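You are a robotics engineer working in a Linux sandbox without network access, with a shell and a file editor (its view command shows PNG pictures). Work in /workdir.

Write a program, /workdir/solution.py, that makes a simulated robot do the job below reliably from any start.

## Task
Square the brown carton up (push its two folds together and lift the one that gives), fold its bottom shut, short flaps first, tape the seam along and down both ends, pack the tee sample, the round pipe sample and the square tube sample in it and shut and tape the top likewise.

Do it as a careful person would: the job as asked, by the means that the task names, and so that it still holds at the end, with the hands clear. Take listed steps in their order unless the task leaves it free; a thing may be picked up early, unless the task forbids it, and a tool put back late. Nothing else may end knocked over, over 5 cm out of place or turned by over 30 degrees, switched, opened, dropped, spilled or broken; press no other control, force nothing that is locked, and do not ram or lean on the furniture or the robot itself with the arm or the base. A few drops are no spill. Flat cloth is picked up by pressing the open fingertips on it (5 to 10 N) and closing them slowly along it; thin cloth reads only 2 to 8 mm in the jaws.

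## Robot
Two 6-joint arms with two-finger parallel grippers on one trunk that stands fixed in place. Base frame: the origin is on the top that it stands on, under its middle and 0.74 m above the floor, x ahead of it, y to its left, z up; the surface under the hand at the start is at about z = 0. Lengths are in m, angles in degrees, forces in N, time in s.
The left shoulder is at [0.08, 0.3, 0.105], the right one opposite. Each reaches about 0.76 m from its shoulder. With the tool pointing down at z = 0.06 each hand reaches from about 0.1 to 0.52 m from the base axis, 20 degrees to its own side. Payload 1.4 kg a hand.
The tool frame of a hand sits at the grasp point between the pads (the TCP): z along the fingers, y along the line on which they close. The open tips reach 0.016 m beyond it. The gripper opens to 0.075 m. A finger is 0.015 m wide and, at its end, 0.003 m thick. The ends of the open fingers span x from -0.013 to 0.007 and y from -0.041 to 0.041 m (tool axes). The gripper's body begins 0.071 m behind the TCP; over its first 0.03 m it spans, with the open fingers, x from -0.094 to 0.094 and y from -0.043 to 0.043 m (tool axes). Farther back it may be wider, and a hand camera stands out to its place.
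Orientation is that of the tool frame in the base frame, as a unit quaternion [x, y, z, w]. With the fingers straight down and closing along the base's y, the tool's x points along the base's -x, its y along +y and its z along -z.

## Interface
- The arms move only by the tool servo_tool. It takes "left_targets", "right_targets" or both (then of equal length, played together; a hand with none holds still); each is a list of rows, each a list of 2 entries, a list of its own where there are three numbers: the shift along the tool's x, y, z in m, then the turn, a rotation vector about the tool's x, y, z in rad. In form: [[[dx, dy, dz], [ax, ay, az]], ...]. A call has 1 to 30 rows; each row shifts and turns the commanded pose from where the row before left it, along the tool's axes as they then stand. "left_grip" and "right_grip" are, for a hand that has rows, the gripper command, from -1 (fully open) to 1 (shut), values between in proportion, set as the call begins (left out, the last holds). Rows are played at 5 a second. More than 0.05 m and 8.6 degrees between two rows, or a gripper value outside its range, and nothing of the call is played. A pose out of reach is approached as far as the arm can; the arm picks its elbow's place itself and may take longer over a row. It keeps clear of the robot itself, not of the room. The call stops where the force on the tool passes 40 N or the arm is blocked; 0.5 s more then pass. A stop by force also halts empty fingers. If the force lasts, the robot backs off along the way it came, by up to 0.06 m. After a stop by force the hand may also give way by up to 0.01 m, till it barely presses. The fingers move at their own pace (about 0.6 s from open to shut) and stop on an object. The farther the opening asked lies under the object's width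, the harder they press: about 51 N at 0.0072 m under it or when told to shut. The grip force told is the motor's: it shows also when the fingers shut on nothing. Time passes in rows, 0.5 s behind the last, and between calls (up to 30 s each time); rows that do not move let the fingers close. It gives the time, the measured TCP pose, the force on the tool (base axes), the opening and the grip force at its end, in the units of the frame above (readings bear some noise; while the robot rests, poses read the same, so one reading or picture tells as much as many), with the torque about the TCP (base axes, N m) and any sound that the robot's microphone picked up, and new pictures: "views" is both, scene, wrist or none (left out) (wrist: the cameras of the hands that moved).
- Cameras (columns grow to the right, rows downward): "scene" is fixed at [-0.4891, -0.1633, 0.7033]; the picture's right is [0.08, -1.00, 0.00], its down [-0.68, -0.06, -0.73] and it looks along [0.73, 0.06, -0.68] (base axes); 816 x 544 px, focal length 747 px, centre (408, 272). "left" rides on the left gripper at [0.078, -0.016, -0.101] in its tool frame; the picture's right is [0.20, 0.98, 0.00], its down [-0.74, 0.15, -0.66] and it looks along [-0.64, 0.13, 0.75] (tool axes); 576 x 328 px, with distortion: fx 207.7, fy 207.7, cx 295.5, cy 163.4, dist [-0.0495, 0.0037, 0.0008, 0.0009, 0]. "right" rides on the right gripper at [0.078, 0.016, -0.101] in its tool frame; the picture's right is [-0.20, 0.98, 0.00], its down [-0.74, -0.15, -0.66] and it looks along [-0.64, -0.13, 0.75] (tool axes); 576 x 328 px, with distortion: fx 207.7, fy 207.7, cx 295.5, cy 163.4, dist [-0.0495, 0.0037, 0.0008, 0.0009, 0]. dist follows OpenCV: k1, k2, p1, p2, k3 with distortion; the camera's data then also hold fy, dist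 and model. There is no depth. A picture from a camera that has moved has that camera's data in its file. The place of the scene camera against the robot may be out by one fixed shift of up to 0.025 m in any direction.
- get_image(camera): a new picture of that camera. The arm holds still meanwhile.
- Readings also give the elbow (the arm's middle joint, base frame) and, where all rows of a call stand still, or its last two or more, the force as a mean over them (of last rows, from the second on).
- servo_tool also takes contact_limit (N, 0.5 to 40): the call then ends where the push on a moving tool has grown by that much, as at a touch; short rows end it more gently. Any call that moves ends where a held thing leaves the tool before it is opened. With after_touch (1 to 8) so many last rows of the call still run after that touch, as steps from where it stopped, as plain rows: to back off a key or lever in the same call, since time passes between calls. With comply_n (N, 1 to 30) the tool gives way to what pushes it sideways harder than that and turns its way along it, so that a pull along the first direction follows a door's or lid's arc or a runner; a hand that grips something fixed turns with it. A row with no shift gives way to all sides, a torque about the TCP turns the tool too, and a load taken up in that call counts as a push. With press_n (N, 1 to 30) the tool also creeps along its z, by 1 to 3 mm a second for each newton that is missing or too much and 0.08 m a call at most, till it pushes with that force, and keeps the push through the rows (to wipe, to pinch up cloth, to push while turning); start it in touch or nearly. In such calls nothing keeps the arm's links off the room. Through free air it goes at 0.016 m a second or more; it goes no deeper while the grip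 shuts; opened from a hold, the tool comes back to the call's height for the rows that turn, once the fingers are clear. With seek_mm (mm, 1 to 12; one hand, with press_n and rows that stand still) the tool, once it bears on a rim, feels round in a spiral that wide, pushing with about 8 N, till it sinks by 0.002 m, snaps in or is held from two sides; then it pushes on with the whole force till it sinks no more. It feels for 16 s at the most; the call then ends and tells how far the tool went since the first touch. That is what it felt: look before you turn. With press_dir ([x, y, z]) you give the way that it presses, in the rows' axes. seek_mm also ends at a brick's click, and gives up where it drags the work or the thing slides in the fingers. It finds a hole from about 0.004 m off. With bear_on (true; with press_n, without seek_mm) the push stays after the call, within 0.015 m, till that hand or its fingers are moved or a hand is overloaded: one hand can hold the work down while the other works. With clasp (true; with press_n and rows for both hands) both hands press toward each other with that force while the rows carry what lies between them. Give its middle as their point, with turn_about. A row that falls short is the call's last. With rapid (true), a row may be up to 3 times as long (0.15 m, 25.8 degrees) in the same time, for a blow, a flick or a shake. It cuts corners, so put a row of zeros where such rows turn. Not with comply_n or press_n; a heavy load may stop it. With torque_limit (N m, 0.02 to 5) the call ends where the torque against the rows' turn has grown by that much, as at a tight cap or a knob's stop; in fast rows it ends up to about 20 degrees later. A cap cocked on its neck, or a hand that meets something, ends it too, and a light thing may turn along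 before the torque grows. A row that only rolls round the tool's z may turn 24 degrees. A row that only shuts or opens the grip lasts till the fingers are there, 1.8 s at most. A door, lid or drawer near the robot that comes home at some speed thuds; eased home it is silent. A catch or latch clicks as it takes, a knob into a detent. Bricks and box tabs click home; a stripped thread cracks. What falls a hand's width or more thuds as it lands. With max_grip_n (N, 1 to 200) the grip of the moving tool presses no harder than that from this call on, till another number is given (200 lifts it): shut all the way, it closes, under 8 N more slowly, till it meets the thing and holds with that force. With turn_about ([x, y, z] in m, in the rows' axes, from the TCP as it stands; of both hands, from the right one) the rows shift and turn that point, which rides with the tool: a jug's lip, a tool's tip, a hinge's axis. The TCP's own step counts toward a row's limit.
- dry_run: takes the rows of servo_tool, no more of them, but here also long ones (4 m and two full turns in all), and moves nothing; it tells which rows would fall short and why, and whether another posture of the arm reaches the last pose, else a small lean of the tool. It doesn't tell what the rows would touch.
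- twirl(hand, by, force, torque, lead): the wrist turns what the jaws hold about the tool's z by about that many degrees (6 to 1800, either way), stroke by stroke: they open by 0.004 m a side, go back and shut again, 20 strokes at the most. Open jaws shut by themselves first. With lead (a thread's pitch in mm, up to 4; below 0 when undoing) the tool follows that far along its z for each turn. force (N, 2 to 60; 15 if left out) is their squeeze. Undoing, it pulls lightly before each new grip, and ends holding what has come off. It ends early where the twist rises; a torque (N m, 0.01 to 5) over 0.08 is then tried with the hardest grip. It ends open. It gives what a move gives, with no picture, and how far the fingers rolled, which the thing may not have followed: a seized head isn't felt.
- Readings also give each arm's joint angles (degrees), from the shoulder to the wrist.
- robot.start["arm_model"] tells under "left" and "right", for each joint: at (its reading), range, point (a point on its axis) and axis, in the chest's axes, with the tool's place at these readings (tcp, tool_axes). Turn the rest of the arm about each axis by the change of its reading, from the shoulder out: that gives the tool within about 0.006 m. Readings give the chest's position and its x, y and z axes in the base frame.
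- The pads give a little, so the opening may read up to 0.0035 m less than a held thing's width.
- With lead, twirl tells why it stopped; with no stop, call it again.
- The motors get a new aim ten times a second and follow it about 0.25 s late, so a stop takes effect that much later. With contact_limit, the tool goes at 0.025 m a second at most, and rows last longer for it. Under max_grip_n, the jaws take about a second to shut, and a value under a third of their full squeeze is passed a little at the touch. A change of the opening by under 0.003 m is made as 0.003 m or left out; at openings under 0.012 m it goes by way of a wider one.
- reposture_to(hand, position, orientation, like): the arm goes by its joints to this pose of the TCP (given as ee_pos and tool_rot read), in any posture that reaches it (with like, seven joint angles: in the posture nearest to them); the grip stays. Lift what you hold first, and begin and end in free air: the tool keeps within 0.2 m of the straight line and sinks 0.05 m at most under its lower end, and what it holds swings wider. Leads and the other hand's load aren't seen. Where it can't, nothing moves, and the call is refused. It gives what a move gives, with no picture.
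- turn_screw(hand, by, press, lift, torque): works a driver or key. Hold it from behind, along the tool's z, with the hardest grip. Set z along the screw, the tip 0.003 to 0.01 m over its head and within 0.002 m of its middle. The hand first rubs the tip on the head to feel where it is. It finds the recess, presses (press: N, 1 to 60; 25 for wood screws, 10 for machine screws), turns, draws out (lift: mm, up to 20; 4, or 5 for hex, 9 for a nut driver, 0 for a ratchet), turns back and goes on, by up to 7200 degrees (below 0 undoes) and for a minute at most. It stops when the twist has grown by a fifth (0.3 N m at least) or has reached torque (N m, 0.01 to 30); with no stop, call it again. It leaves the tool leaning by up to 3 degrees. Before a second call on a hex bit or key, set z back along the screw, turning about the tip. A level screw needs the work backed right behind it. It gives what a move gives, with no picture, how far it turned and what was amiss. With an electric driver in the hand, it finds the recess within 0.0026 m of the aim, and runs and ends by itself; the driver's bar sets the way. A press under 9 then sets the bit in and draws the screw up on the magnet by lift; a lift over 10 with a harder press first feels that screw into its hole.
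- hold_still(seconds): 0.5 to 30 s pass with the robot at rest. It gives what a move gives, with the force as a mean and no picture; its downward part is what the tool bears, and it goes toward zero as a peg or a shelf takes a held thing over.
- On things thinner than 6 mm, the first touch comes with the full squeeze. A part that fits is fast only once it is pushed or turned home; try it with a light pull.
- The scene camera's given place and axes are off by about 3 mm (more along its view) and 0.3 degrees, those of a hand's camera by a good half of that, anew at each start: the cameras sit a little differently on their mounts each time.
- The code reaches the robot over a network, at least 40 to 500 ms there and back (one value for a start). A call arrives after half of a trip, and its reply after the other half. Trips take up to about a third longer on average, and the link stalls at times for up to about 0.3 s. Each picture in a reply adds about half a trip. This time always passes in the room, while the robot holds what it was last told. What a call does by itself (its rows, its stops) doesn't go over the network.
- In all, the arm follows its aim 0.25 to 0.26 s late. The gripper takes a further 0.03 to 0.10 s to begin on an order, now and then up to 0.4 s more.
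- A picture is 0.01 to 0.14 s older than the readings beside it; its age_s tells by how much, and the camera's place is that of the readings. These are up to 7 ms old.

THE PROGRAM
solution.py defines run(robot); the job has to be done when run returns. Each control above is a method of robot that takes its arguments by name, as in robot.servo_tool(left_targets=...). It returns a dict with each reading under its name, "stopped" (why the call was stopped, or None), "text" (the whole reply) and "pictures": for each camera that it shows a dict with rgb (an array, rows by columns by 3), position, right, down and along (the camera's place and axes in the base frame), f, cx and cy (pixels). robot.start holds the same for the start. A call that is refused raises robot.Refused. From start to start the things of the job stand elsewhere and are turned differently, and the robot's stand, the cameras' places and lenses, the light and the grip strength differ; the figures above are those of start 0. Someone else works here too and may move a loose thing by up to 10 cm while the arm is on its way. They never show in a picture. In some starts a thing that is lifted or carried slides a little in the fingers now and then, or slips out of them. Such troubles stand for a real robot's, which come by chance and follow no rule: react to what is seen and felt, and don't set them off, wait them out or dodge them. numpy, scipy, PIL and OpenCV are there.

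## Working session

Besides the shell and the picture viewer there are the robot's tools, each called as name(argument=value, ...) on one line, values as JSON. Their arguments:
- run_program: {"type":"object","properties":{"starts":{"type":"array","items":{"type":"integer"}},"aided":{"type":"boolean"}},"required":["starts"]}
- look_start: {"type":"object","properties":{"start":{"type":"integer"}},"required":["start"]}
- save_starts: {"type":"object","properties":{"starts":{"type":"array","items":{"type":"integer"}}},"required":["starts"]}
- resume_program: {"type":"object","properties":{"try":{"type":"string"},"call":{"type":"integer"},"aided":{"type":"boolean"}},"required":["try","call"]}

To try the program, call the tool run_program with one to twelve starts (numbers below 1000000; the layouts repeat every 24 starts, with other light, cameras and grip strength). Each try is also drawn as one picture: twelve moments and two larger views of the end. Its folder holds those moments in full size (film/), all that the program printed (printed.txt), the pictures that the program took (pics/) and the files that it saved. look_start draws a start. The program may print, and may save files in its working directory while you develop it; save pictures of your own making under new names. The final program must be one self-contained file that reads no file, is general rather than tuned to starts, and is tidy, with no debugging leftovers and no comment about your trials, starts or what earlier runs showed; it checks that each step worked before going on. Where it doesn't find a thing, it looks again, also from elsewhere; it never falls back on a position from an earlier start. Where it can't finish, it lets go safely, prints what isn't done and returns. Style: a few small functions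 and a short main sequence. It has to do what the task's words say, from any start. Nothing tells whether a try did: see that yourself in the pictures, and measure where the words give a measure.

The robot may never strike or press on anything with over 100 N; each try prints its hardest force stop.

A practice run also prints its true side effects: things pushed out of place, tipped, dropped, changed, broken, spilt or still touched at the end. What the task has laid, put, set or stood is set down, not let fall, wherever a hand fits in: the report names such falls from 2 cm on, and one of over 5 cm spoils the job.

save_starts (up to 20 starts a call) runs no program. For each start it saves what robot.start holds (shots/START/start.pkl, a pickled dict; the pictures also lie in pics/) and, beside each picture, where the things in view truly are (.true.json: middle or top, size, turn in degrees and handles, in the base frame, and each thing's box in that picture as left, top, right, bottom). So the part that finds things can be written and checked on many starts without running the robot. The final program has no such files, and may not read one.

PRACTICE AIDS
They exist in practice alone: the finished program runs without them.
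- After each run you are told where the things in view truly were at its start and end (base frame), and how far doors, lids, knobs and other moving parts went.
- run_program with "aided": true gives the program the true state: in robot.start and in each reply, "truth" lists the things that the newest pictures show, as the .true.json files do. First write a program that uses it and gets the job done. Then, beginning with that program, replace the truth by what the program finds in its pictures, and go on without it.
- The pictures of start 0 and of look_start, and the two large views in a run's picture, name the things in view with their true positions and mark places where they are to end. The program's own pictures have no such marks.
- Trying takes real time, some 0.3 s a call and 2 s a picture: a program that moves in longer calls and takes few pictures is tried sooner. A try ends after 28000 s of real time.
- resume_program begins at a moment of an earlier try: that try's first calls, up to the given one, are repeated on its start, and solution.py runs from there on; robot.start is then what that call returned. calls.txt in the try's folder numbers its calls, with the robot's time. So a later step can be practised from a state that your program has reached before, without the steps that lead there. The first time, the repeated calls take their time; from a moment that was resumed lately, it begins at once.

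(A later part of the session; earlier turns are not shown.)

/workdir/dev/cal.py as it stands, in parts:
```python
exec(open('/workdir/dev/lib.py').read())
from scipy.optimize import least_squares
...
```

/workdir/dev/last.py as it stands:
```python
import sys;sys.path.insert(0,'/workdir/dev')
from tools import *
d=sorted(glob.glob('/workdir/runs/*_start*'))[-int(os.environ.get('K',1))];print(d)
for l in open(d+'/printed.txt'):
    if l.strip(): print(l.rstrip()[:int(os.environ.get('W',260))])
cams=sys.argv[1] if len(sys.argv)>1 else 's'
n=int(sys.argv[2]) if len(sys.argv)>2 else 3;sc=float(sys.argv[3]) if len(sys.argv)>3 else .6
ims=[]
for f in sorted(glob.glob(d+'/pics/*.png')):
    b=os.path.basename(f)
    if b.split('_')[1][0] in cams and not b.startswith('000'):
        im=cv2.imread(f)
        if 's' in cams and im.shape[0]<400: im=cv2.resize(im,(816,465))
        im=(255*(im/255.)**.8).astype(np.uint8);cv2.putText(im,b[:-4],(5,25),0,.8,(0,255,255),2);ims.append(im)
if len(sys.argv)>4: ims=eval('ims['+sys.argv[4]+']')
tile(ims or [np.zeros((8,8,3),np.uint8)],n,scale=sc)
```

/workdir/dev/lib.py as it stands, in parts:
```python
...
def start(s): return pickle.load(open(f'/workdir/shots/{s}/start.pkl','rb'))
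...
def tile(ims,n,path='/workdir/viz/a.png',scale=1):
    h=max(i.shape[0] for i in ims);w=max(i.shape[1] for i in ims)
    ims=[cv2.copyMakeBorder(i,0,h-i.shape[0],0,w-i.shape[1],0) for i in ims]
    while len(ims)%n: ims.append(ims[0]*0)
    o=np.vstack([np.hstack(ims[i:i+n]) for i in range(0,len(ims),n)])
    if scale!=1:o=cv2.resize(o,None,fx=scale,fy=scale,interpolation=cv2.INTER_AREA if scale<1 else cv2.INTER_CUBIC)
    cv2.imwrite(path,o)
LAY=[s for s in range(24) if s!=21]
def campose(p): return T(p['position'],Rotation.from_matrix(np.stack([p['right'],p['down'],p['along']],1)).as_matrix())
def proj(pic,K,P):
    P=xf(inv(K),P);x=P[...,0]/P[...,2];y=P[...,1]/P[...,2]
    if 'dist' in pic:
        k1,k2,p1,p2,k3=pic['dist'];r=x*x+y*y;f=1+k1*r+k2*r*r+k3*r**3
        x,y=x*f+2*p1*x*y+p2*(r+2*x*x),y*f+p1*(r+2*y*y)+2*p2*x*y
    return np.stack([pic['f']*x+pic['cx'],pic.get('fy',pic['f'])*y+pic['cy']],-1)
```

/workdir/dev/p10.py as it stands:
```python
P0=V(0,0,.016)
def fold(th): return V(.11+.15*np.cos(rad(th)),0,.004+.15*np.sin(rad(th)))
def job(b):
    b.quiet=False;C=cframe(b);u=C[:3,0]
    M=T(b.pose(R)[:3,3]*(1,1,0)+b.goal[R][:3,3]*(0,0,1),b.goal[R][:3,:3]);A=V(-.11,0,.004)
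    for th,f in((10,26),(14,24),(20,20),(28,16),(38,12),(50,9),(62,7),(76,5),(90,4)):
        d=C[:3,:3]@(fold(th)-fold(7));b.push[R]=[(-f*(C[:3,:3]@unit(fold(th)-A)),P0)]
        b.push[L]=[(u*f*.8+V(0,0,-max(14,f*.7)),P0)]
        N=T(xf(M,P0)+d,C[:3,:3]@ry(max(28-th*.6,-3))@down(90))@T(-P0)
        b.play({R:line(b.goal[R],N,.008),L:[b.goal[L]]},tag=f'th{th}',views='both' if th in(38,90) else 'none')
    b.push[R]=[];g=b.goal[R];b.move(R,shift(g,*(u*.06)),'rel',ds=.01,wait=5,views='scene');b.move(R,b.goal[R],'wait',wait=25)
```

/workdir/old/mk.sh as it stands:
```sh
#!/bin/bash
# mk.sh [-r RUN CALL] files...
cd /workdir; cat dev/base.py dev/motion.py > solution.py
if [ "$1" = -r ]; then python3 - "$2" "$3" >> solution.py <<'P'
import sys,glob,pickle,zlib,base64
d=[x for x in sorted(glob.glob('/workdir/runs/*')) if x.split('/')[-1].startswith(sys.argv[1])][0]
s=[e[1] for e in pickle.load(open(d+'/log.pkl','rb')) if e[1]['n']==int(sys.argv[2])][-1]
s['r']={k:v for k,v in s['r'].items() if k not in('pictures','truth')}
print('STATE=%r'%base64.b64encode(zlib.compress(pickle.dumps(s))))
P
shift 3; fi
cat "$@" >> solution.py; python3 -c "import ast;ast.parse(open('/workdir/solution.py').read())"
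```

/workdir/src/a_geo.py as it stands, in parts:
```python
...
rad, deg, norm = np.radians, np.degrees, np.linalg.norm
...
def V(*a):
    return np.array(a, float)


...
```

```bash
cd /workdir; cat dev/harness.py dev/up.py dev/p31.py; cat mk.sh
```

```text
# ---- development harness (not part of the final program)
import pickle,time,base64,zlib,traceback
np.set_printoptions(precision=4,suppress=True,linewidth=200)
def I(v): return '('+','.join(str(int(round(x))) for x in v)+')'
class Dev(Bot):
    def __init__(s,robot,state=None):
        Bot.__init__(s,robot);s.n=0;s.truth={};s.log=[];s.mem={}
        if state:
            if 'cmd' in state: state.update(sent=state.pop('cmd'),solids=state.pop('world'))
            state.pop('r',0);state.pop('now',0);s.__dict__.update(state)
        s.note(s.now);s.t0=time.time()
    def note(s,r):
        s.truth_now={t['name']:t for t in r.get('truth',[]) or []};s.truth.update(s.truth_now)
    def keep(s):
        d={k:v for k,v in s.__dict__.items() if k not in('robot','log','now','truth_now','t0') and not k.startswith('_')}
        d['seen']=s.truth_now;d['r']={k:v for k,v in s.now.items() if k not in('pictures','truth','text')};s.log.append(('',pickle.loads(pickle.dumps(d))))
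    def call(s,control,**a):
        if s.n: s.keep()
        r=Bot.call(s,control,**a);s.n+=1;s.note(r)
        msg=[l for l in r.get('text','').split('\n') if 'out of reach' in l or 'stopped' in l or 'sound' in l or 'heard' in l]
        if msg: print(f'   >>#{s.n}',[l[:40]+'..'+l[-110:] if len(l)>160 else l for l in msg])
        s.keep();return r
    def play(s,paths,grips=(),**o):
        for h,p in paths.items():
            q,m=ik(h,p)
            if m.min()<0: print('! reach',h,I(q[m.argmin()]),round(m.min(),1),int(m.argmin()),len(p))
            c=s.room(h,q,skip=[k for k in s.solids if k!='leaflet']+['table','arm']).min()
            if c<0: print(f'! room #{s.n}',h,round(c,3))
        Bot.play(s,paths,grips,**o)
        if len(paths)==2:
            c=s.room(L,ik(L,s.goal[L])[0],skip=list(s.solids)+['table'])
            if c<0: print(f'! arms #{s.n}',round(c,3))
    def force(s,h): return np.array(s.now.get(h+'_mean force',s.now[h+'_wrist_force']))
    def say(s,tag,*hs):
        print(f'#{s.n} {tag} t{s.now["time"]:.0f}',*[f'|{h[0]} p{I(s.pose(h)[:3,3]*1000)} e{I((s.pose(h)-s.goal[h])[:3,3]*1000)} a{I(deg(rotvec(s.pose(h)[:3,:3]@s.goal[h][:3,:3].T)))} F{I(s.force(h))} g{s.gap(h)*1000:.0f}' for h in hs],carton_state(s))
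def part(b,n): return b.truth_now.get(('brown carton '+n).strip())
def W(b):
    for k in('left','right','back'):
        t=part(b,k+' wall')
        if t: return 180-t['now'] if k=='back' else t['now']
    return 90
def cpose(b):
    """true pose of the carton: origin mid of the walls, x to the right wall, y to the top, z to the back wall"""
    w=rad(W(b));s=V(np.cos(w),0,np.sin(w));n=V(s[2],0,-s[0])
    Q={'left wall':(V(-.11,0,0)-n*.002,n),'right wall':(V(.11,0,0)+n*.002,-n),'back wall':(s*.075+V(0,0,.002),V(0,0,-1)),'':(-s*.075-V(0,0,.002),V(0,0,1))};P={k:v[0] for k,v in Q.items()}
    for w,(p,n) in Q.items():
        w=w.split(' ')[0] or 'front'
        for e,k in(('top',1),('bottom',-1)):
            t=part(b,f'{w} {e} flap')
            if t: a=rad(t['now']);P[f'{w} {e} flap']=p+n*.0375*np.sin(a)+V(0,k*(.05+.0375*np.cos(a)),0)
    K=[k for k in P if part(b,k)]
    if len(K)<3: return None
    A=np.array([P[k] for k in K],float);B=np.array([part(b,k)['centre'] for k in K])
    r=Rotation.align_vectors(B-B.mean(0),A-A.mean(0))[0].as_matrix();return T(B.mean(0)-r@A.mean(0),r)
def carton_state(b):
    if 'MOCK' in globals(): return ''
    g=lambda n:(f"{part(b,n)['now']:.0f}" if part(b,n) else '?');o=f'W{W(b):.1f}'
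    for e in('bottom','top'): o+=' '+e[0].upper()+'/'.join(g(f'{w} {e} flap') for w in('left','right','front','back'))
    M=cpose(b)
    if M is not None: o+=f" C{I(M[:3,3]*1000)}{I(Rotation.from_matrix(M[:3,:3]).as_euler('ZYX',degrees=True))}"
    return o
def thing(b,n): t=b.truth[n];return flat(*t['centre'][:2],t['yaw'])
def tent(M): return solid(M,[[1,0,0],[-1,0,0],[0,0,1],[0,-.94,.342],[0,.94,.342]],(.21,.21,.265,.093,.093))
def see_world(b):
    if 'leaflet' in b.truth: b.solids['leaflet']=tent(thing(b,'leaflet'))
    if 'red tape gun' in b.truth and not len(b.load[R]): b.solids['gun']=box(thing(b,'red tape gun'),(-.154,-.063,0),(.154,.063,.058))
def run(robot):
    b=Dev(robot,pickle.loads(zlib.decompress(base64.b64decode(STATE))) if 'STATE' in globals() else None)
    try: see_world(b);job(b)
    except Trouble as e: print('TROUBLE',e,[f'{f.name}:{f.lineno}' for f in traceback.extract_tb(e.__traceback__)][1:-1])
    except Exception: print(traceback.format_exc())
    b.keep();pickle.dump(b.log,open('log.pkl','wb'));print('END call',b.n);print('\n'+' '*2500)
def stand(b,G):
    if 'MOCK' in globals(): return G
    M=cpose(b);w=rad(W(b));return flat(*M[:2,3],yaw_of(M))
def skew(b): return 0 if 'MOCK' in globals() else 1/np.tan(rad(W(b)))
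def flap(S,o,a,H=.177,rho=.05,along=0):
    """point on the outer face of the flap whose wall faces o, and the way to push"""
    o=V(*o,0);e=.11 if o[0] else .077;n=o*np.cos(rad(a))+Z*np.sin(rad(a));t=Z*np.cos(rad(a))-o*np.sin(rad(a))
    return xf(S,o*e+Z*(H-.004*abs(o[0]))+t*rho+n*.004+np.cross(Z,o)*along),-S[:3,:3]@n
def pointing(head,pitch,roll): return rz(head)@ry(pitch)@rx(roll)@FLANGE
def best(b,h,p,heads,pitches,rolls,prefer=0,**kw):
    G=np.array(np.meshgrid(heads,pitches,rolls)).reshape(3,-1);M=T(p,pointing(*G))@TIP
    k=np.minimum(b.fit(h,M,**kw),.025)+prefer*G[1]/1e4;i=k.argmax();print(h,'best',I(G[:,i]),round(k[i]-prefer*G[1,i]/1e4,3),I(ik(h,M[i])[0]));return M[i,:3,:3]
SAG={L:V(0,0,.009),R:V(0,0,.002)}
def standing(b,S,H,ups):
    b.solids={k:v for k,v in b.solids.items() if not k.startswith('c')};b.solids['carton']=box(S,(-.114,-.08,0),(.114,.08,H+.004))
    for o in ups:
        lo,hi=V(-.114,-.08,H),V(.114,.08,H+.076);k=0 if o[0] else 1
        if o[k]>0: lo[k]=hi[k]-.008
        else: hi[k]=lo[k]+.008
        b.solids[f'c{o}']=box(S,lo,hi)
def cs(b): return [k for k in b.solids if k.startswith('c')]
def choose(b,h,PN,heads,pitches,rolls,**kw):
    G=np.array(np.meshgrid(heads,pitches,rolls)).reshape(3,-1);A=pointing(*G)
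    f=np.min([b.fit(h,T(p,A)@TIP,*k,**kw) for p,n,*k in PN],0);c=np.min([A[:,:,2]@n for p,n,*k in PN],0)
    i=(np.minimum(f,.02)+.02*c).argmax();print(h,'choose',I(G[:,i]),round(f[i],3),int(deg(np.arccos(c[i]))),I(ik(h,T(PN[0][0],A[i])@TIP)[0]));return A[i]
def viewpose(b,h,target,way,d=.2,gap=0):
    G=np.array(np.meshgrid(np.arange(-180,180,15),np.arange(-10,90,10),np.arange(-180,180,20))).reshape(3,-1);A=pointing(*G);k=.016 if h==R else -.016
    ray=A@unit((-.42,-k*8,.9));M=T(target-ray*d-A@V(.078,k,-.101),A);c=ray@unit(way);M=M[c>.7];c=c[c>.7]
    f=b.fit(h,M,gap=gap);i=(np.minimum(f,.03)+.03*c).argmax();print('view',round(f[i],3),round(c[i],2));return M[i]
def job(b):
    H=.177;b.relax(L,R)
    b.look('scene');S=stand(b,flat(.321,-.192,-38));standing(b,S,H,[]);G=flat(.305,-.205,-50);yp,zp=-.045,.1
    def body(a,c):
        """carton frame rolled by a with its middle c beyond the station"""
        return G@T((0,c,.079*abs(np.sin(rad(a)))+.09*abs(np.cos(rad(a)))),rx(-a))@T((0,0,-.09))
    A=np.arange(0,181,5);arc=lambda a,s:.12*np.sin(rad(a-s))
    c=np.zeros(len(A))
    for i,a in enumerate(A):
        c[i]=np.interp(a,(0,40),(0,-.04)) if a<=40 else -.04+arc(a,41)-arc(40,41) if a<=90 else np.interp(a,(90,105),(-.03,-.045)) if a<=105 else -.045+arc(a,139)-arc(105,139) if a<=145 else np.interp(a,(145,180),(.035,0))
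    keep=dict(b.solids);b.solids['carton']=box(G,(-.114,-.14,0),(.114,.14,.24))
    As=choose(b,R,[(xf(body(a,k),(.135,yp,zp)),-G[:3,0],['arm']) for a,k in list(zip(A,c))[::6]],range(30,100,6),range(12,70,6),range(-180,180,15),gap=0);b.solids=keep
    both=lambda h,C,d=0:T(xf(C,(-.114-d,yp,zp))+SAG[L],pointing(yaw_of(C),22,0))@TIP if h==L else T(xf(C,(.116+d,yp,zp))+SAG[R],As)@TIP
    b.travel(L,both(L,S,.03),grip=1);b.travel(R,both(R,S,.03));b.settle(L);b.settle(R);b.play({h:line(b.goal[h],both(h,S),.01) for h in BASE})
    def go(Cs,tag,F=7,**kw):
        u=Cs[-1][:3,0];b.push={L:[(u*F,END)],R:[(-u*F,END)]};b.play({h:[both(h,k) for k in Cs] for h in BASE},**kw)
        M=None if 'MOCK' in globals() else cpose(b)
        if M is not None: print(b.n,tag,carton_state(b)[-32:],'tips',*[I(xf(inv(M)@b.pose(h),END)*1000) for h in BASE],I(b.force(L)),I(b.force(R)))
    go([S]*2,'clasp');go(line(S,G,.008,2),'slide')
    for i in range(1,len(A),3):
        P=[body(A[i-1],c[i-1])]
        for j in range(i,i+3): P+=line(P[-1],body(A[j],c[j]),.008,3)
        go(P[1:],str(A[i+2]),views='scene' if i%9==4 else 'none')
    b.relax(L,R);E=body(180,0);b.play({h:[b.goal[h]]*2+line(b.goal[h],both(h,E,.025),.008) for h in BASE},views='scene');b.say('out')
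#!/bin/bash
# mk.sh [-r RUN CALL] files...
cd /workdir; cat src/[a-y]_*.py dev/harness.py > solution.py
if [ "$1" = -r ]; then python3 - "$2" "$3" >> solution.py <<'P'
import sys,glob,pickle,zlib,base64
d=[x for x in sorted(glob.glob('/workdir/runs/*')) if x.split('/')[-1].startswith(sys.argv[1])][0]
S=[e[1] for e in pickle.load(open(d+'/log.pkl','rb')) if e[1]['n']==int(sys.argv[2])];s=S[-1];s.update({k:S[0][k] for k in('sent','goal','side','push','bias')})
s['r']={k:v for k,v in s['r'].items() if k not in('pictures','truth')}
print('STATE=%r'%base64.b64encode(zlib.compress(pickle.dumps(s))))
P
shift 3; fi
cat "$@" >> solution.py; python3 -c "import ast;ast.parse(open('/workdir/solution.py').read())"
```

resume_program(try="061_start12", call=354, aided=true)

```text
start 12: the program ran to its end; ended at 675 s after 24 calls; force stops 0; side effects: none; picture: runs/062_start12/film.png
truly, at the start (base frame, m): tee sample middle [0.763, -0.298, 0.018], turned 95.0 degrees; brown carton inside top [0.145, -0.155, 0.079], turned -72.0 degrees; round pipe sample middle [0.749, -0.124, 0.019], turned 77.0 degrees; square tube sample middle [0.68, -0.454, 0.015], turned -110.0 degrees; brown carton back top flap middle [0.318, -0.257, 0.011], turned to 0.0 degrees (shut 90.0, open 0.0); brown carton back wall middle [0.233, -0.284, 0.011], turned to 178.0 degrees (shut 90.0, open 0.0); red tape gun middle [0.471, -0.48, 0.029], turned 50.0 degrees; leaflet middle [0.466, 0.017, 0.133], turned -43.0 degrees; brown carton front top flap middle [0.273, -0.114, 0.002], turned to 0.0 degrees (shut 90.0, open 0.0); brown carton back bottom flap middle [0.149, -0.311, 0.011], turned to 0.0 degrees (shut 90.0, open 0.0); brown carton left top flap middle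 [0.258, -0.082, 0.008], turned to 0.0 degrees (shut 90.0, open 0.0); brown carton left wall middle [0.177, -0.108, 0.008], turned to 2.0 degrees (shut 90.0, open 0.0); brown carton front bottom flap middle [0.103, -0.168, 0.002], turned to 0.0 degrees (shut 90.0, open 0.0); brown carton left bottom flap middle [0.096, -0.133, 0.008], turned to 0.0 degrees (shut 90.0, open 0.0)
truly, at the end (base frame, m): brown carton middle [0.385, -0.141, 0.053], turned -54.0 degrees; tee sample middle [0.763, -0.298, 0.018], turned 95.0 degrees; round pipe sample middle [0.749, -0.124, 0.019], turned 77.0 degrees; square tube sample middle [0.68, -0.454, 0.015], turned -110.0 degrees; brown carton left wall middle [0.259, -0.098, 0.052], turned to 87.5 degrees (shut 90.0, open 0.0); brown carton right wall middle [0.39, -0.279, 0.052], turned to 87.5 degrees (shut 90.0, open 0.0); brown carton right top flap middle [0.389, -0.278, 0.137], turned to 1.5 degrees (shut 90.0, open 0.0); brown carton left top flap middle [0.259, -0.098, 0.137], turned to 0.9 degrees (shut 90.0, open 0.0); brown carton right bottom flap middle [0.366, -0.249, 0.006], turned to 89.7 degrees (shut 90.0, open 0.0); brown carton left bottom flap middle [0.282, -0.128, 0.006], turned to 89.7 degrees (shut 90.0, open 0.0); brown carton front top flap middle [0.384, -0.141, 0.141], turned to 0.6 degrees (shut 90.0, open 0.0); brown carton front bottom flap middle [0.354, -0.163, 0.002], turned to 89.9 degrees (shut 90.0, open 0.0); brown carton back bottom flap middle [0.295, -0.213, 0.002], turned to 90.0 degrees (shut 90.0, open 0.0); brown carton back wall middle [0.264, -0.236, 0.052], turned to 92.5 degrees (shut 90.0, open 0.0); brown carton back top flap middle [0.264, -0.236, 0.141], turned to 0.2 degrees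 (shut 90.0, open 0.0); red tape gun middle [0.466, -0.483, 0.029], turned 46.0 degrees
truly, parts that move: brown carton back top flap turns from 90 (shut) to 0 (open) degrees: 0 at the start, -2.8 to 0.9 on the way, 0.2 at the end; brown carton back wall turns from 90 (shut) to 0 (open) degrees: 178 at the start, 92.5 to 178 on the way, 92.5 at the end; brown carton front top flap turns from 90 (shut) to 0 (open) degrees: 0 at the start, 0 to 4.5 on the way, 0.6 at the end; brown carton back bottom flap turns from 90 (shut) to 0 (open) degrees: 0 at the start, 0 to 90.3 on the way, 90 at the end; brown carton left top flap turns from 90 (shut) to 0 (open) degrees: 0 at the start, 0 to 1 on the way, 0.9 at the end; brown carton left wall turns from 90 (shut) to 0 (open) degrees: 2 at the start, 2 to 87.5 on the way, 87.5 at the end; brown carton front bottom flap turns from 90 (shut) to 0 (open) degrees: 0 at the start, 0 to 90.3 on the way, 89.9 at the end; brown carton left bottom flap turns from 90 (shut) to 0 (open) degrees: 0 at the start, 0 to 90.2 on the way, 89.7 at the end
```

```bash
cd /workdir; python3 dev/last.py s 3 .7
```

```text
/workdir/runs/062_start12
right choose (72,54,-180) 0.01 71 (-35,13,107,72,-34,70)
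364 clasp 0/1/? C(322,-193,127)(-38,0,-90) tips (-118,20,-42) (117,31,-45) (-6,15,-1) (10,-8,0)
365 slide /1/? C(298,-205,128)(-46,-1,-90) tips (-115,32,-31) (119,33,-46) (-6,-3,0) (10,-8,0)
366 15 /1/? C(291,-206,143)(-48,-7,-94) tips (-114,17,-40) (120,34,-45) (-1,5,-7) (6,-4,-4)
367 30 /1/? C(303,-212,149)(-49,0,-123) tips (-116,31,-45) (120,36,-45) (-1,5,-6) (6,-3,-3)
368 45 /0/1/? C(276,-239,97)(-51,0,136) tips (-116,55,-37) (120,43,-36) (-4,-5,2) (1,-4,-3)
369 60 1/1/? C(303,-211,93)(-54,-2,131) tips (-115,59,-31) (119,46,-40) (-4,-4,2) (-2,-3,-3)
370 75 1/1/0 C(318,-194,83)(-55,-3,112) tips (-114,57,-27) (117,46,-39) (-2,-2,3) (-2,-3,-2)
371 90 /1/1/0 C(332,-180,67)(-53,-3,97) tips (-114,55,-28) (116,47,-37) (-2,-3,0) (1,-7,2)
372 105 1/1/0 C(276,-228,78)(-52,-1,111) tips (-115,57,-31) (119,46,-36) (-3,10,-5) (6,-5,-4)
373 120 1/1/0 C(307,-206,84)(-52,-3,113) tips (-115,57,-34) (117,46,-38) (-4,-2,1) (-3,-3,-3)
374 135 1/1/0 C(333,-183,81)(-53,-4,110) tips (-114,56,-32) (116,47,-39) (-2,-4,1) (-4,-4,-2)
375 150 1/1/0 C(347,-169,73)(-53,-2,105) tips (-114,56,-28) (116,48,-38) (-2,3,4) (5,-4,3)
376 165 1/1/1/0 C(331,-178,59)(-54,0,95) tips (-114,54,-19) (116,48,-36) (-2,5,4) (6,-5,2)
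377 180 1/3/1/0 C(327,-190,52)(-54,0,90) tips (-113,53,-6) (117,37,-33) (-5,8,8) (8,-5,5)
#378 out t675 W87.5 B90/90/90/90 T1/2/1/0 C(324,-188,53)(-54,0,90)
END call 378
```

View /workdir/viz/a.png

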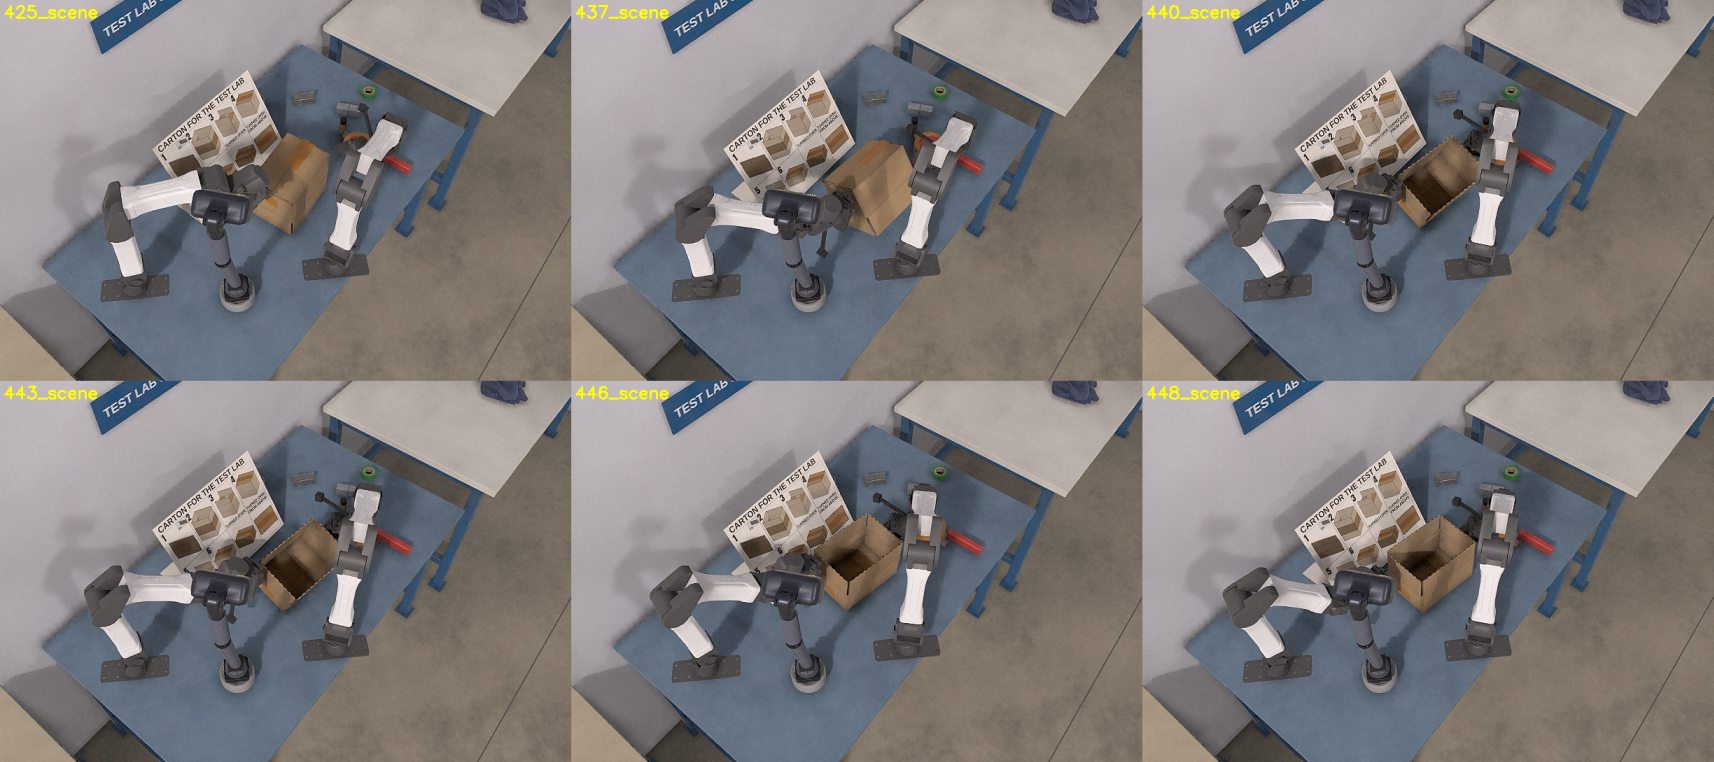

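```bash
cd /workdir; ls -ld --time-style=full-iso runs/* | awk '{print $7,$9}' | cut -c1-8,19- | head -70 | column -c 200; cat dev/p21.py
```

```text
def cnow(b,G,z):
    if 'MOCK' in globals(): return G
    M=cpose(b);return flat(*M[:2,3],yaw_of(M),z)
def job(b):
    G=T((.335,-.265,.079),rz(-81));y0,z0=.005,.02
    C=T((.287,-.212,.079),rz(-67))
    def both(h,C,d=0): return C@T((-.114-d,y0,z0),rx(70)@ry(116))@TIP if h==L else T(xf(C,(.12+d,y0,z0)),rz(yaw_of(C))@rx(56)@ry(37)@down(-90))@TIP
    u=G[:3,0];b.push={L:[(u*3,END)],R:[(-u*3,END)]}
    b.play({h:[both(h,c) for c in line(C,G,.008,2)] for h in(L,R)});b.push={L:[],R:[]}
    b.play({h:line(b.goal[h],both(h,G,.03),.01) for h in(L,R)},views='scene');b.say('slid')
    C=cnow(b,G,.079);u=C[:3,0];b.solids['carton']=box(C,(-.114,-.126,-.079),(.114,.126,.079))
    b.travel(R,fk(R,V(-65,25,70,60,0,0)))
    H=V(0,-.05,.077);ps=60
    def pin(B,d=0,phi=0): return B@T(H,rx(-phi))@T((-.04,-.055-d,0),rz(-ps)@frame((0,1,0),(-1,0,0)))@T((0,0,-d))
    t=time.time();b.travel(L,pin(C,.028),grip=0);b.settle(L);b.say(f'pre {time.time()-t:.1f}',L)
    b.move(L,pin(C),.01,views='both');b.say('in',L)
    b.grip(L,1);b.say('grip',L)
    G=T((.33,-.23,.079),rz(-60))
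    at=lambda a,d:lerp(C,G,(a/90)**2)@T((0,0,.126*np.sin(rad(a))+.079*np.cos(rad(a))-.079+d),rx(-a))
    b.push[L]=[(V(0,0,1.5),V(0,0,.09))]
    for a in range(0,90,15):
        b.play({L:[pin(at(k,.01*min(1,k/15)),0,25*k/90) for k in range(a+3,a+16,3)]},views='scene' if a%30 else 'none');b.say(f'turn{a+15}',L)
    b.play({L:[pin(at(90,.01-.012*t),0,25*(1-t)) for t in np.linspace(0,1,8)]});b.say('down',L)
    b.push[L]=[];b.grip(L,0);b.move(L,pin(at(90,0),.03),.01,views='scene');b.say('out')bash: column: command not found
```

```bash
cd /workdir; cat dev/lib.py dev/mock.py dev/last.py; for f in old/dev/p9.py old/dev/p10.py old/dev/p11.py old/dev/p12.py old/dev/cart.py; do echo "## $f"; cat $f 2>/dev/null; done; ls old old/*|head -60
```

```text
import sys,json,os,glob,pickle,time
for f in sorted(glob.glob('/workdir/src/[a-y]_*.py')): exec(open(f).read())
np.set_printoptions(precision=4,suppress=True,linewidth=200)
def I(v): return '('+','.join(str(int(round(x))) for x in v)+')'
def start(s): return pickle.load(open(f'/workdir/shots/{s}/start.pkl','rb'))
def things(s,c): return {t['name']:t for t in json.load(open(f'/workdir/shots/{s}/pics/000_{c}.true.json'))['things']}
def truth(s): return {**things(s,'scene'),**things(s,'left'),**things(s,'right')}
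def loadpic(path):
    p={k:(np.array(v) if isinstance(v,list) else v) for k,v in json.load(open(path[:-4]+'.json')).items()}
    p['rgb']=cv2.imread(path)[:,:,::-1].copy();return p
def tile(ims,n,path='/workdir/viz/a.png',scale=1):
    h=max(i.shape[0] for i in ims);w=max(i.shape[1] for i in ims)
    ims=[cv2.copyMakeBorder(i,0,h-i.shape[0],0,w-i.shape[1],0) for i in ims]
    while len(ims)%n: ims.append(ims[0]*0)
    o=np.vstack([np.hstack(ims[i:i+n]) for i in range(0,len(ims),n)])
    if scale!=1:o=cv2.resize(o,None,fx=scale,fy=scale,interpolation=cv2.INTER_AREA if scale<1 else cv2.INTER_CUBIC)
    cv2.imwrite(path,o)
LAY=[s for s in range(24) if s!=21]
def campose(p): return T(p['position'],Rotation.from_matrix(np.stack([p['right'],p['down'],p['along']],1)).as_matrix())
def proj(pic,K,P):
    P=xf(inv(K),P);x=P[...,0]/P[...,2];y=P[...,1]/P[...,2]
    if 'dist' in pic:
        k1,k2,p1,p2,k3=pic['dist'];r=x*x+y*y;f=1+k1*r+k2*r*r+k3*r**3
        x,y=x*f+2*p1*x*y+p2*(r+2*x*x),y*f+p1*(r+2*y*y)+2*p2*x*y
    return np.stack([pic['f']*x+pic['cx'],pic.get('fy',pic['f'])*y+pic['cy']],-1)
# kinematic stand-in: catches crashes, reach and self-collision before a real run
import sys,io,contextlib,os;sys.path.insert(0,'/workdir/dev');os.chdir('/tmp')
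G={'__name__':'sol','MOCK':1};exec(open('/workdir/solution.py').read(),G);globals().update({k:v for k,v in G.items() if k!='__name__'})
import base64,zlib,json
class Mock:
    class Refused(Exception): pass
    def __init__(s,k):
        s.start=pickle.load(open(f'/workdir/shots/{k%24}/start.pkl','rb'));s.pics=s.start['pictures'];D={}
        for c in ('scene','left','right'):
            for t in json.load(open(f'/workdir/shots/{k%24}/pics/000_{c}.true.json'))['things']: D[t['name']]=t
        s.start['truth']=list(D.values());s.cmd={h:T(s.start[h+'_ee_pos'],Rotation.from_quat(s.start[h+'_tool_rot']).as_matrix()) for h in BASE}
        if 'STATE' in G:
            st=pickle.loads(zlib.decompress(base64.b64decode(G['STATE'])));s.cmd=st.get('cmd') or st['sent'];s.start=dict(st['r'],truth=list(st['truth'].values()),pictures=s.pics)
        s.r=dict(s.start,text='',stopped=None)
    def servo_tool(s,views=None,**a):
        s.r=r=dict(s.r)
        for h in BASE:
            for d,w in a.get(h+'_targets',[]): s.cmd[h]=s.cmd[h]@T(d,rot(w))
            M=s.cmd[h];r[h+'_ee_pos']=[*M[:2,3],max(M[2,3],-.016*M[2,2])];r[h+'_tool_rot']=Rotation.from_matrix(M[:3,:3]).as_quat()
            if h+'_grip' in a: r[h+'_finger_gap']=.0375*(1-a[h+'_grip'])
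        r['time']+=.5+.2*max(len(a.get(h+'_targets',[])) for h in BASE);return r
    def get_image(s,camera): return {'pictures':s.pics,'truth':s.start['truth']}
o=io.StringIO()
with contextlib.redirect_stdout(o): G['run'](Mock(int(sys.argv[1])))
for l in o.getvalue().split('\n'):
    if l.strip() and (not l.startswith('#') or len(sys.argv)>2): print(l[:200])
import sys;sys.path.insert(0,'/workdir/dev')
from tools import *
d=sorted(glob.glob('/workdir/runs/*_start*'))[-int(os.environ.get('K',1))];print(d)
for l in open(d+'/printed.txt'):
    if l.strip(): print(l.rstrip()[:int(os.environ.get('W',260))])
cams=sys.argv[1] if len(sys.argv)>1 else 's'
n=int(sys.argv[2]) if len(sys.argv)>2 else 3;sc=float(sys.argv[3]) if len(sys.argv)>3 else .6
ims=[]
for f in sorted(glob.glob(d+'/pics/*.png')):
    b=os.path.basename(f)
    if b.split('_')[1][0] in cams and not b.startswith('000'):
        im=cv2.imread(f)
        if 's' in cams and im.shape[0]<400: im=cv2.resize(im,(816,465))
        im=(255*(im/255.)**.8).astype(np.uint8);cv2.putText(im,b[:-4],(5,25),0,.8,(0,255,255),2);ims.append(im)
if len(sys.argv)>4: ims=eval('ims['+sys.argv[4]+']')
tile(ims or [np.zeros((8,8,3),np.uint8)],n,scale=sc)
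## old/dev/p9.py
## old/dev/p10.py
## old/dev/p11.py
## old/dev/p12.py
## old/dev/cart.py
old/base.py
old/mk.sh
old/motion.py

old:
base.py
mk.sh
motion.py
```

```bash
cd /workdir; ls -ld --time-style=full-iso runs/* | awk '{printf "%s %s; ", substr($7,1,8),substr($9,6)}'; echo; ls dev; for f in dev/p9.py dev/p10.py dev/p11.py dev/p12.py dev/cart.py; do echo "## $f"; cat $f; done
```

```text
19:41:14 003_start1; 19:45:07 004_start0; 19:48:52 005_start0; 19:51:27 006_start0; 19:54:39 007_start22; 19:56:31 008_start22; 19:57:48 009_start22; 19:59:35 010_start22; 20:03:32 011_start22; 20:14:43 012_start22; 20:20:01 013_start22; 20:21:40 014_start22; 20:21:39 014_start46; 20:24:49 015_start15; 20:28:00 016_start15; 20:29:18 017_start15; 20:30:52 018_start15; 20:32:25 019_start15; 20:35:03 020_start15; 20:39:00 021_start12; 20:44:09 022_start12; 20:48:16 023_start12; 20:51:27 024_start12; 20:52:52 025_start12; 20:57:20 026_start12; 21:02:57 027_start12; 21:09:12 028_start12; 21:11:43 029_start12; 21:14:05 030_start12; 21:24:09 031_start12; 21:28:34 032_start12; 21:30:13 033_start12; 21:36:24 034_start12; 21:38:28 035_start12; 21:40:20 036_start12; 21:43:05 037_start12; 21:45:02 038_start12; 21:47:12 039_start12; 21:49:15 040_start12; 21:50:34 041_start12; 21:52:08 042_start12; 21:54:56 043_start12; 22:00:51 044_start12; 22:10:44 045_start12; 22:14:31 046_start12; 22:18:09 047_start12; 22:22:57 048_start12; 22:28:46 049_start12; 22:31:15 050_start12; 22:35:24 051_start12; 22:39:40 052_start12; 22:45:25 053_start12; 22:48:18 054_start12; 22:51:55 055_start12; 22:56:02 056_start12; 22:58:54 057_start12; 23:04:03 058_start12; 23:10:58 059_start12; 23:15:19 060_start12; 23:20:25 061_start12; 23:34:58 062_start12; 
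base.py
cal.py
cart.py
col.pkl
crop.py
fitcol.py
fitcol2.py
gun.py
gun2.py
gunhist.py
gunplan.py
harness.py
hist.py
kin.py
last.py
lib.py
mock.py
mont.py
motion.py
p1.py
p10.py
p11.py
p12.py
p13.py
p14.py
p15.py
p16.py
p17.py
p18.py
p19.py
p2.py
p20.py
p21.py
p22.py
p23.py
p24.py
p25.py
p26.py
p27.py
p28.py
p29.py
p3.py
p30.py
p31.py
p4.py
p5.py
p6.py
p7.py
p8.py
p9.py
rect.py
t.py
t1.py
tools.py
up.py
## dev/p9.py
def drag(b,G):
    K={L:T((-.06,.02,.01),ry(-15)@down(90))@TIP,R:T((.10,.03,.013),ry(8)@down(90))@TIP}
    C=cframe(b)
    for h in K: b.travel(h,shift(C@K[h],0,0,.04),grip=1)
    C=cframe(b)
    for h in K: b.goal[h]=b.touch(h,C@K[h]);b.press(h,(0,0,-4))
    for i in range(2):
        C=cframe(b);n=int(max(dist(C,G)[0]/.012,dist(C,G)[1]/3))+1
        b.play({h:[lerp(C,G,(k+1)/n)@inv(C)@b.goal[h] for k in range(n)] for h in K},tag='drag')
        if 'MOCK' in globals(): break
    b.push={L:[],R:[]};b.play({h:line(b.pose(h),shift(b.pose(h),0,0,.04)) for h in K},tag='up')
def fold(th): return V(.11+.15*np.cos(rad(th)),0,.004+.15*np.sin(rad(th)))
def job(b):
    G=T((.205,-.105,0),rz(-60))
    drag(b,G)
    C=G if 'MOCK' in globals() else cframe(b);u=C[:3,0]
    gl=lambda x,z:C@T((x,0,z),rz(-18)@ry(-38)@down(90))@TIP
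    gr=lambda x,z,t=28:C@T((x,0,z),ry(t)@down(90))@TIP
    b.travel(R,gr(.28,.04));b.travel(L,gl(-.125,.04))
    b.goal[L]=b.touch(L,gl(-.125,.006));b.press(L,(0,0,-14),'anchor')
    z0=b.touch(R,gr(.28,.002))[2,3]-gr(0,0)[2,3];print('z0',z0)
    b.move(R,gr(.275,z0+.006));b.settle(R)
    M=b.touch(R,gr(.25,z0+.006),far=.04);b.move(R,shift(M,0,0,.001),'in')
    b.press(L,u*8+V(0,0,-14));M=b.goal[R];A=V(-.11,0,.004)
    for th,f in((2,8),(8,14),(14,18),(20,16),(28,12),(38,9),(50,6),(62,4),(76,3),(90,3)):
        d=C[:3,:3]@(fold(th)-fold(2));b.push[R]=[(-f*(C[:3,:3]@unit(fold(th)-A)),V(0,0,.016))]
        b.move(R,T(M[:3,3]+d,C[:3,:3]@ry(28-th*.4)@down(90)),f'th{th}',ds=.008,wait=1,views='both' if th in(38,90) else 'none')
    b.push[R]=[];g=b.goal[R];b.move(R,shift(g,*(u*.06)),'rel',ds=.01,wait=5,views='scene');b.move(R,b.goal[R],'wait',wait=25)
## dev/p10.py
P0=V(0,0,.016)
def fold(th): return V(.11+.15*np.cos(rad(th)),0,.004+.15*np.sin(rad(th)))
def job(b):
    b.quiet=False;C=cframe(b);u=C[:3,0]
    M=T(b.pose(R)[:3,3]*(1,1,0)+b.goal[R][:3,3]*(0,0,1),b.goal[R][:3,:3]);A=V(-.11,0,.004)
    for th,f in((10,26),(14,24),(20,20),(28,16),(38,12),(50,9),(62,7),(76,5),(90,4)):
        d=C[:3,:3]@(fold(th)-fold(7));b.push[R]=[(-f*(C[:3,:3]@unit(fold(th)-A)),P0)]
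        b.push[L]=[(u*f*.8+V(0,0,-max(14,f*.7)),P0)]
        N=T(xf(M,P0)+d,C[:3,:3]@ry(max(28-th*.6,-3))@down(90))@T(-P0)
        b.play({R:line(b.goal[R],N,.008),L:[b.goal[L]]},tag=f'th{th}',views='both' if th in(38,90) else 'none')
    b.push[R]=[];g=b.goal[R];b.move(R,shift(g,*(u*.06)),'rel',ds=.01,wait=5,views='scene');b.move(R,b.goal[R],'wait',wait=25)
## dev/p11.py
P0=V(0,0,.016)
def W(b): return 180-b.truth['brown carton back wall']['now']
def trial(b,tl,tr,h,fs=(5,10,16,22,28)):
    C=cframe(b);u=C[:3,0];b.quiet=True;b.bias[R]*=0
    gl=lambda x,z:C@T((x,0,z),rz(-18)@ry(-tl)@down(90))@TIP
    gr=lambda x,z:C@T((x,0,z),ry(tr)@down(90))@TIP
    b.play({L:line(b.goal[L],gl(-.116,.035)),R:line(b.goal[R],gr(.28,.03))})
    b.goal[L]=b.touch(L,gl(-.116,.006));b.press(L,(0,0,-14))
    z0=b.touch(R,gr(.28,.0))[2,3]-gr(0,0)[2,3]
    b.move(R,gr(.28,z0+h+.006));b.move(R,gr(.27,z0+h));b.settle(R)
    b.move(R,gr(.25,z0+h),ds=.005);o=[]
    loc=lambda k:xf(inv(C)@b.pose(k),P0)*1000
    for f in fs:
        b.push[L]=[(u*f*.8+V(0,0,-max(14,f*.7)),P0)];b.push[R]=[(-u*f,P0)];b.play({k:[b.goal[k]]*3 for k in(L,R)})
        p=loc(R);o.append(f'F{f} x{p[0]:.0f} z{p[2]-z0*1000:.1f} W{W(b):.1f}')
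        if W(b)>3.5 or p[0]<225: break
    for i in range(2):
        b.move(R,shift(b.goal[R],0,0,.008),ds=.004,wait=1);p=loc(R);o.append(f'up x{p[0]:.0f} z{p[2]-z0*1000:.1f} W{W(b):.1f}')
    print(b.n,tl,tr,h,f'z0 {z0*1000:.1f} L',I(loc(L)),I(b.force(R)),'|'.join(o))
    b.move(R,shift(b.goal[R],0,0,-.016),ds=.004)
    b.push={L:[(V(0,0,-8),P0)],R:[]};b.play({k:[b.goal[k]]*3 for k in(L,R)});b.move(R,shift(b.goal[R],*(u*.03)))
    b.push[L]=[];b.move(L,shift(b.goal[L],*(-u*.01+V(0,0,.02))));print('  after',W(b))
def job(b):
    b.push[L]=[];b.move(L,shift(b.goal[L],0,0,.02))
    for a in((38,28,.009),(46,28,.007),(46,6,.004),(30,6,.004),(30,28,.008),(38,28,.004)):
        trial(b,*a)
## dev/p12.py
P0=V(0,0,.016)
def fold(th): return V(.11+.15*np.cos(rad(th)),0,.004+.15*np.sin(rad(th)))
def W(b):
    N=b.truth_now
    return 180-N['brown carton back wall']['now'] if 'brown carton back wall' in N else N['brown carton left wall']['now']
def cf(b):
    t=b.truth['brown carton'];return T((*t['centre'][:2],0),rz(t['yaw']))
def job(b):
    b.quiet=False;C=cf(b);u=C[:3,0]
    for i in range(4): b.move(R,b.goal[R],'hold',wait=28)
    b.push[R]=[];g=b.goal[R]
    for th in(80,65,50,35,20): b.move(R,shift(g,*(C[:3,:3]@(fold(th)-fold(90))+u*.0003*(90-th))),f'back{th}',ds=.01)
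    b.move(R,shift(b.goal[R],*(u*.02+V(0,0,.02))),'wait',wait=25,views='scene')
    C=cf(b);w=W(b);PC=V(0,.008,-.004)
    O=C[:3,:3]@ry(-20)@down(90,15)
    PC[1]*=np.sign((O.T@-u)[1])
    at=lambda th,dx=0:T(xf(C,fold(th)+V(dx+.003,0,.003)),O)@T(-PC)
    b.move(R,at(w,.02),'pre');b.move(R,at(w,0),'at',ds=.005)
    for th,h,n in((w+5,4,2),(55,5,3),(70,5,4),(85,5,7),(88,4,12)):
        b.push[R]=[(-u*h+V(0,0,-n),PC)];b.play({R:line(b.goal[R],at(th),.008)},tag=f'th{th}')
    b.push[L]=[];b.move(L,shift(b.goal[L],*(-u*.02+V(0,0,.02))),'Lout',views='scene')
    b.travel(L,fk(L,V(-40,-25,110,55,0,0)),'Laway',views='scene')
    for th,h,n in((100,2,10),(115,1,7),(130,0,5),(145,0,4)):
        b.push[R]=[(-u*h+V(0,0,-n),PC)];b.play({R:line(b.goal[R],at(th),.008)},tag=f'th{th}',views='scene' if th>140 else 'none')
    b.push[R]=[]
    for th in(130,115,100,85,70): b.move(R,at(th,.003),f'back{th}',ds=.01)
    b.move(R,shift(b.goal[R],*(u*.02+V(0,0,.02))),'wait',wait=25,views='scene')
## dev/cart.py
def W(b):
    N=b.truth_now
    return 180-N['brown carton back wall']['now'] if 'brown carton back wall' in N else N['brown carton left wall']['now'] if 'brown carton left wall' in N else N['brown carton right wall']['now']
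def part(b,n): return V(*b.truth['brown carton '+n]['centre'])
def cpose(b):
    """true pose of the carton: origin mid of the walls, x to the right wall, y to the top, z to the back wall"""
    w=rad(W(b));s=V(np.cos(w),0,np.sin(w));n=V(s[2],0,-s[0])
    Q={'left wall':(V(-.11,0,0)-n*.002,n),'right wall':(V(.11,0,0)+n*.002,-n),'back wall':(s*.075+V(0,0,.002),V(0,0,-1)),'':(-s*.075-V(0,0,.002),V(0,0,1))};P={k:v[0] for k,v in Q.items()}
    for w,(p,n) in Q.items():
        w=w.split(' ')[0] or 'front'
        for e,k in(('top',1),('bottom',-1)):
            t=b.truth_now.get(f'brown carton {w} {e} flap')
            if t: a=rad(t['now']);P[f'{w} {e} flap']=p+n*.0375*np.sin(a)+V(0,k*(.05+.0375*np.cos(a)),0)
    K=[k for k in P if ('brown carton '+k).strip() in b.truth_now]
    A=np.array([P[k] for k in K],float);B=np.array([b.truth_now[('brown carton '+k).strip()]['centre'] for k in K])
    r=Rot.align_vectors(B-B.mean(0),A-A.mean(0))[0].as_matrix();return T(B.mean(0)-r@A.mean(0),r)
def cshow(b):
    if 'MOCK' in globals(): return
    M=cpose(b);print('   carton',I(M[:3,3]*1000),I(Rot.from_matrix(M[:3,:3]).as_euler('ZYX',degrees=True)),f'W{W(b):.0f}','tips',*[I(xf(inv(M)@b.pose(h),(0,0,.016))*1000) for h in(L,R)])
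```

```bash
cd /workdir; cat > /tmp/m.py <<'E'
exec(open('/workdir/dev/lib.py').read())
ims=[]
for s in LAY:
    p=start(s)['pictures']['scene'];K=campose(p);c=proj(p,K,V(.35,-.17,.05));d=norm(p['position']-V(.35,-.17,0));r=int(.5*p['f']/d)
    im=cv2.warpAffine(p['rgb'][:,:,::-1],np.float32([[200/r,0,200-c[0]*200/r],[0,200/r,140-c[1]*200/r]]),(400,280),flags=cv2.INTER_AREA)
    cv2.putText(im,f"{s} d{d:.1f} f{p['f']:.0f}",(4,18),0,.6,(0,255,255),2);ims.append(im)
    print(s,np.round(p['position'],2),p['rgb'].shape,'dist' in p,end='; ')
tile(ims,5)
E
python3 /tmp/m.py
```

```text
0 [-0.49 -0.16  0.7 ] (544, 816, 3) False; 1 [-0.77 -0.13  0.89] (544, 816, 3) False; 2 [-0.33 -0.29  0.85] (544, 816, 3) False; 3 [-1.01  0.07  1.23] (544, 816, 3) False; 4 [-0.69 -0.23  1.02] (544, 816, 3) False; 5 [-0.25 -0.06  0.94] (544, 816, 3) False; 6 [-0.47 -0.    0.67] (544, 816, 3) False; 7 [-0.48  0.04  0.64] (544, 816, 3) False; 8 [-0.44  0.02  0.71] (544, 816, 3) False; 9 [-0.41 -0.36  1.18] (544, 816, 3) False; 10 [-0.23  0.48  0.7 ] (544, 816, 3) False; 11 [-0.18  0.38  0.95] (544, 816, 3) False; 12 [-0.64 -0.07  1.45] (544, 816, 3) False; 13 [-0.53 -0.4   1.16] (544, 816, 3) False; 14 [-0.71  0.34  1.33] (544, 816, 3) False; 15 [-0.71 -0.3   1.47] (544, 816, 3) False; 16 [-0.44 -0.35  1.25] (544, 816, 3) False; 17 [ 0.31 -1.32  1.42] (544, 816, 3) False; 18 [-0.53 -0.23  1.2 ] (544, 816, 3) False; 19 [-0.23 -0.14  0.94] (544, 816, 3) False; 20 [-0.76 -0.51  0.8 ] (544, 816, 3) False; 22 [-0.14  0.83  0.99] (544, 816, 3) False; 23 [-0.67  0.05  1.53] (544, 816, 3) False; 
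```

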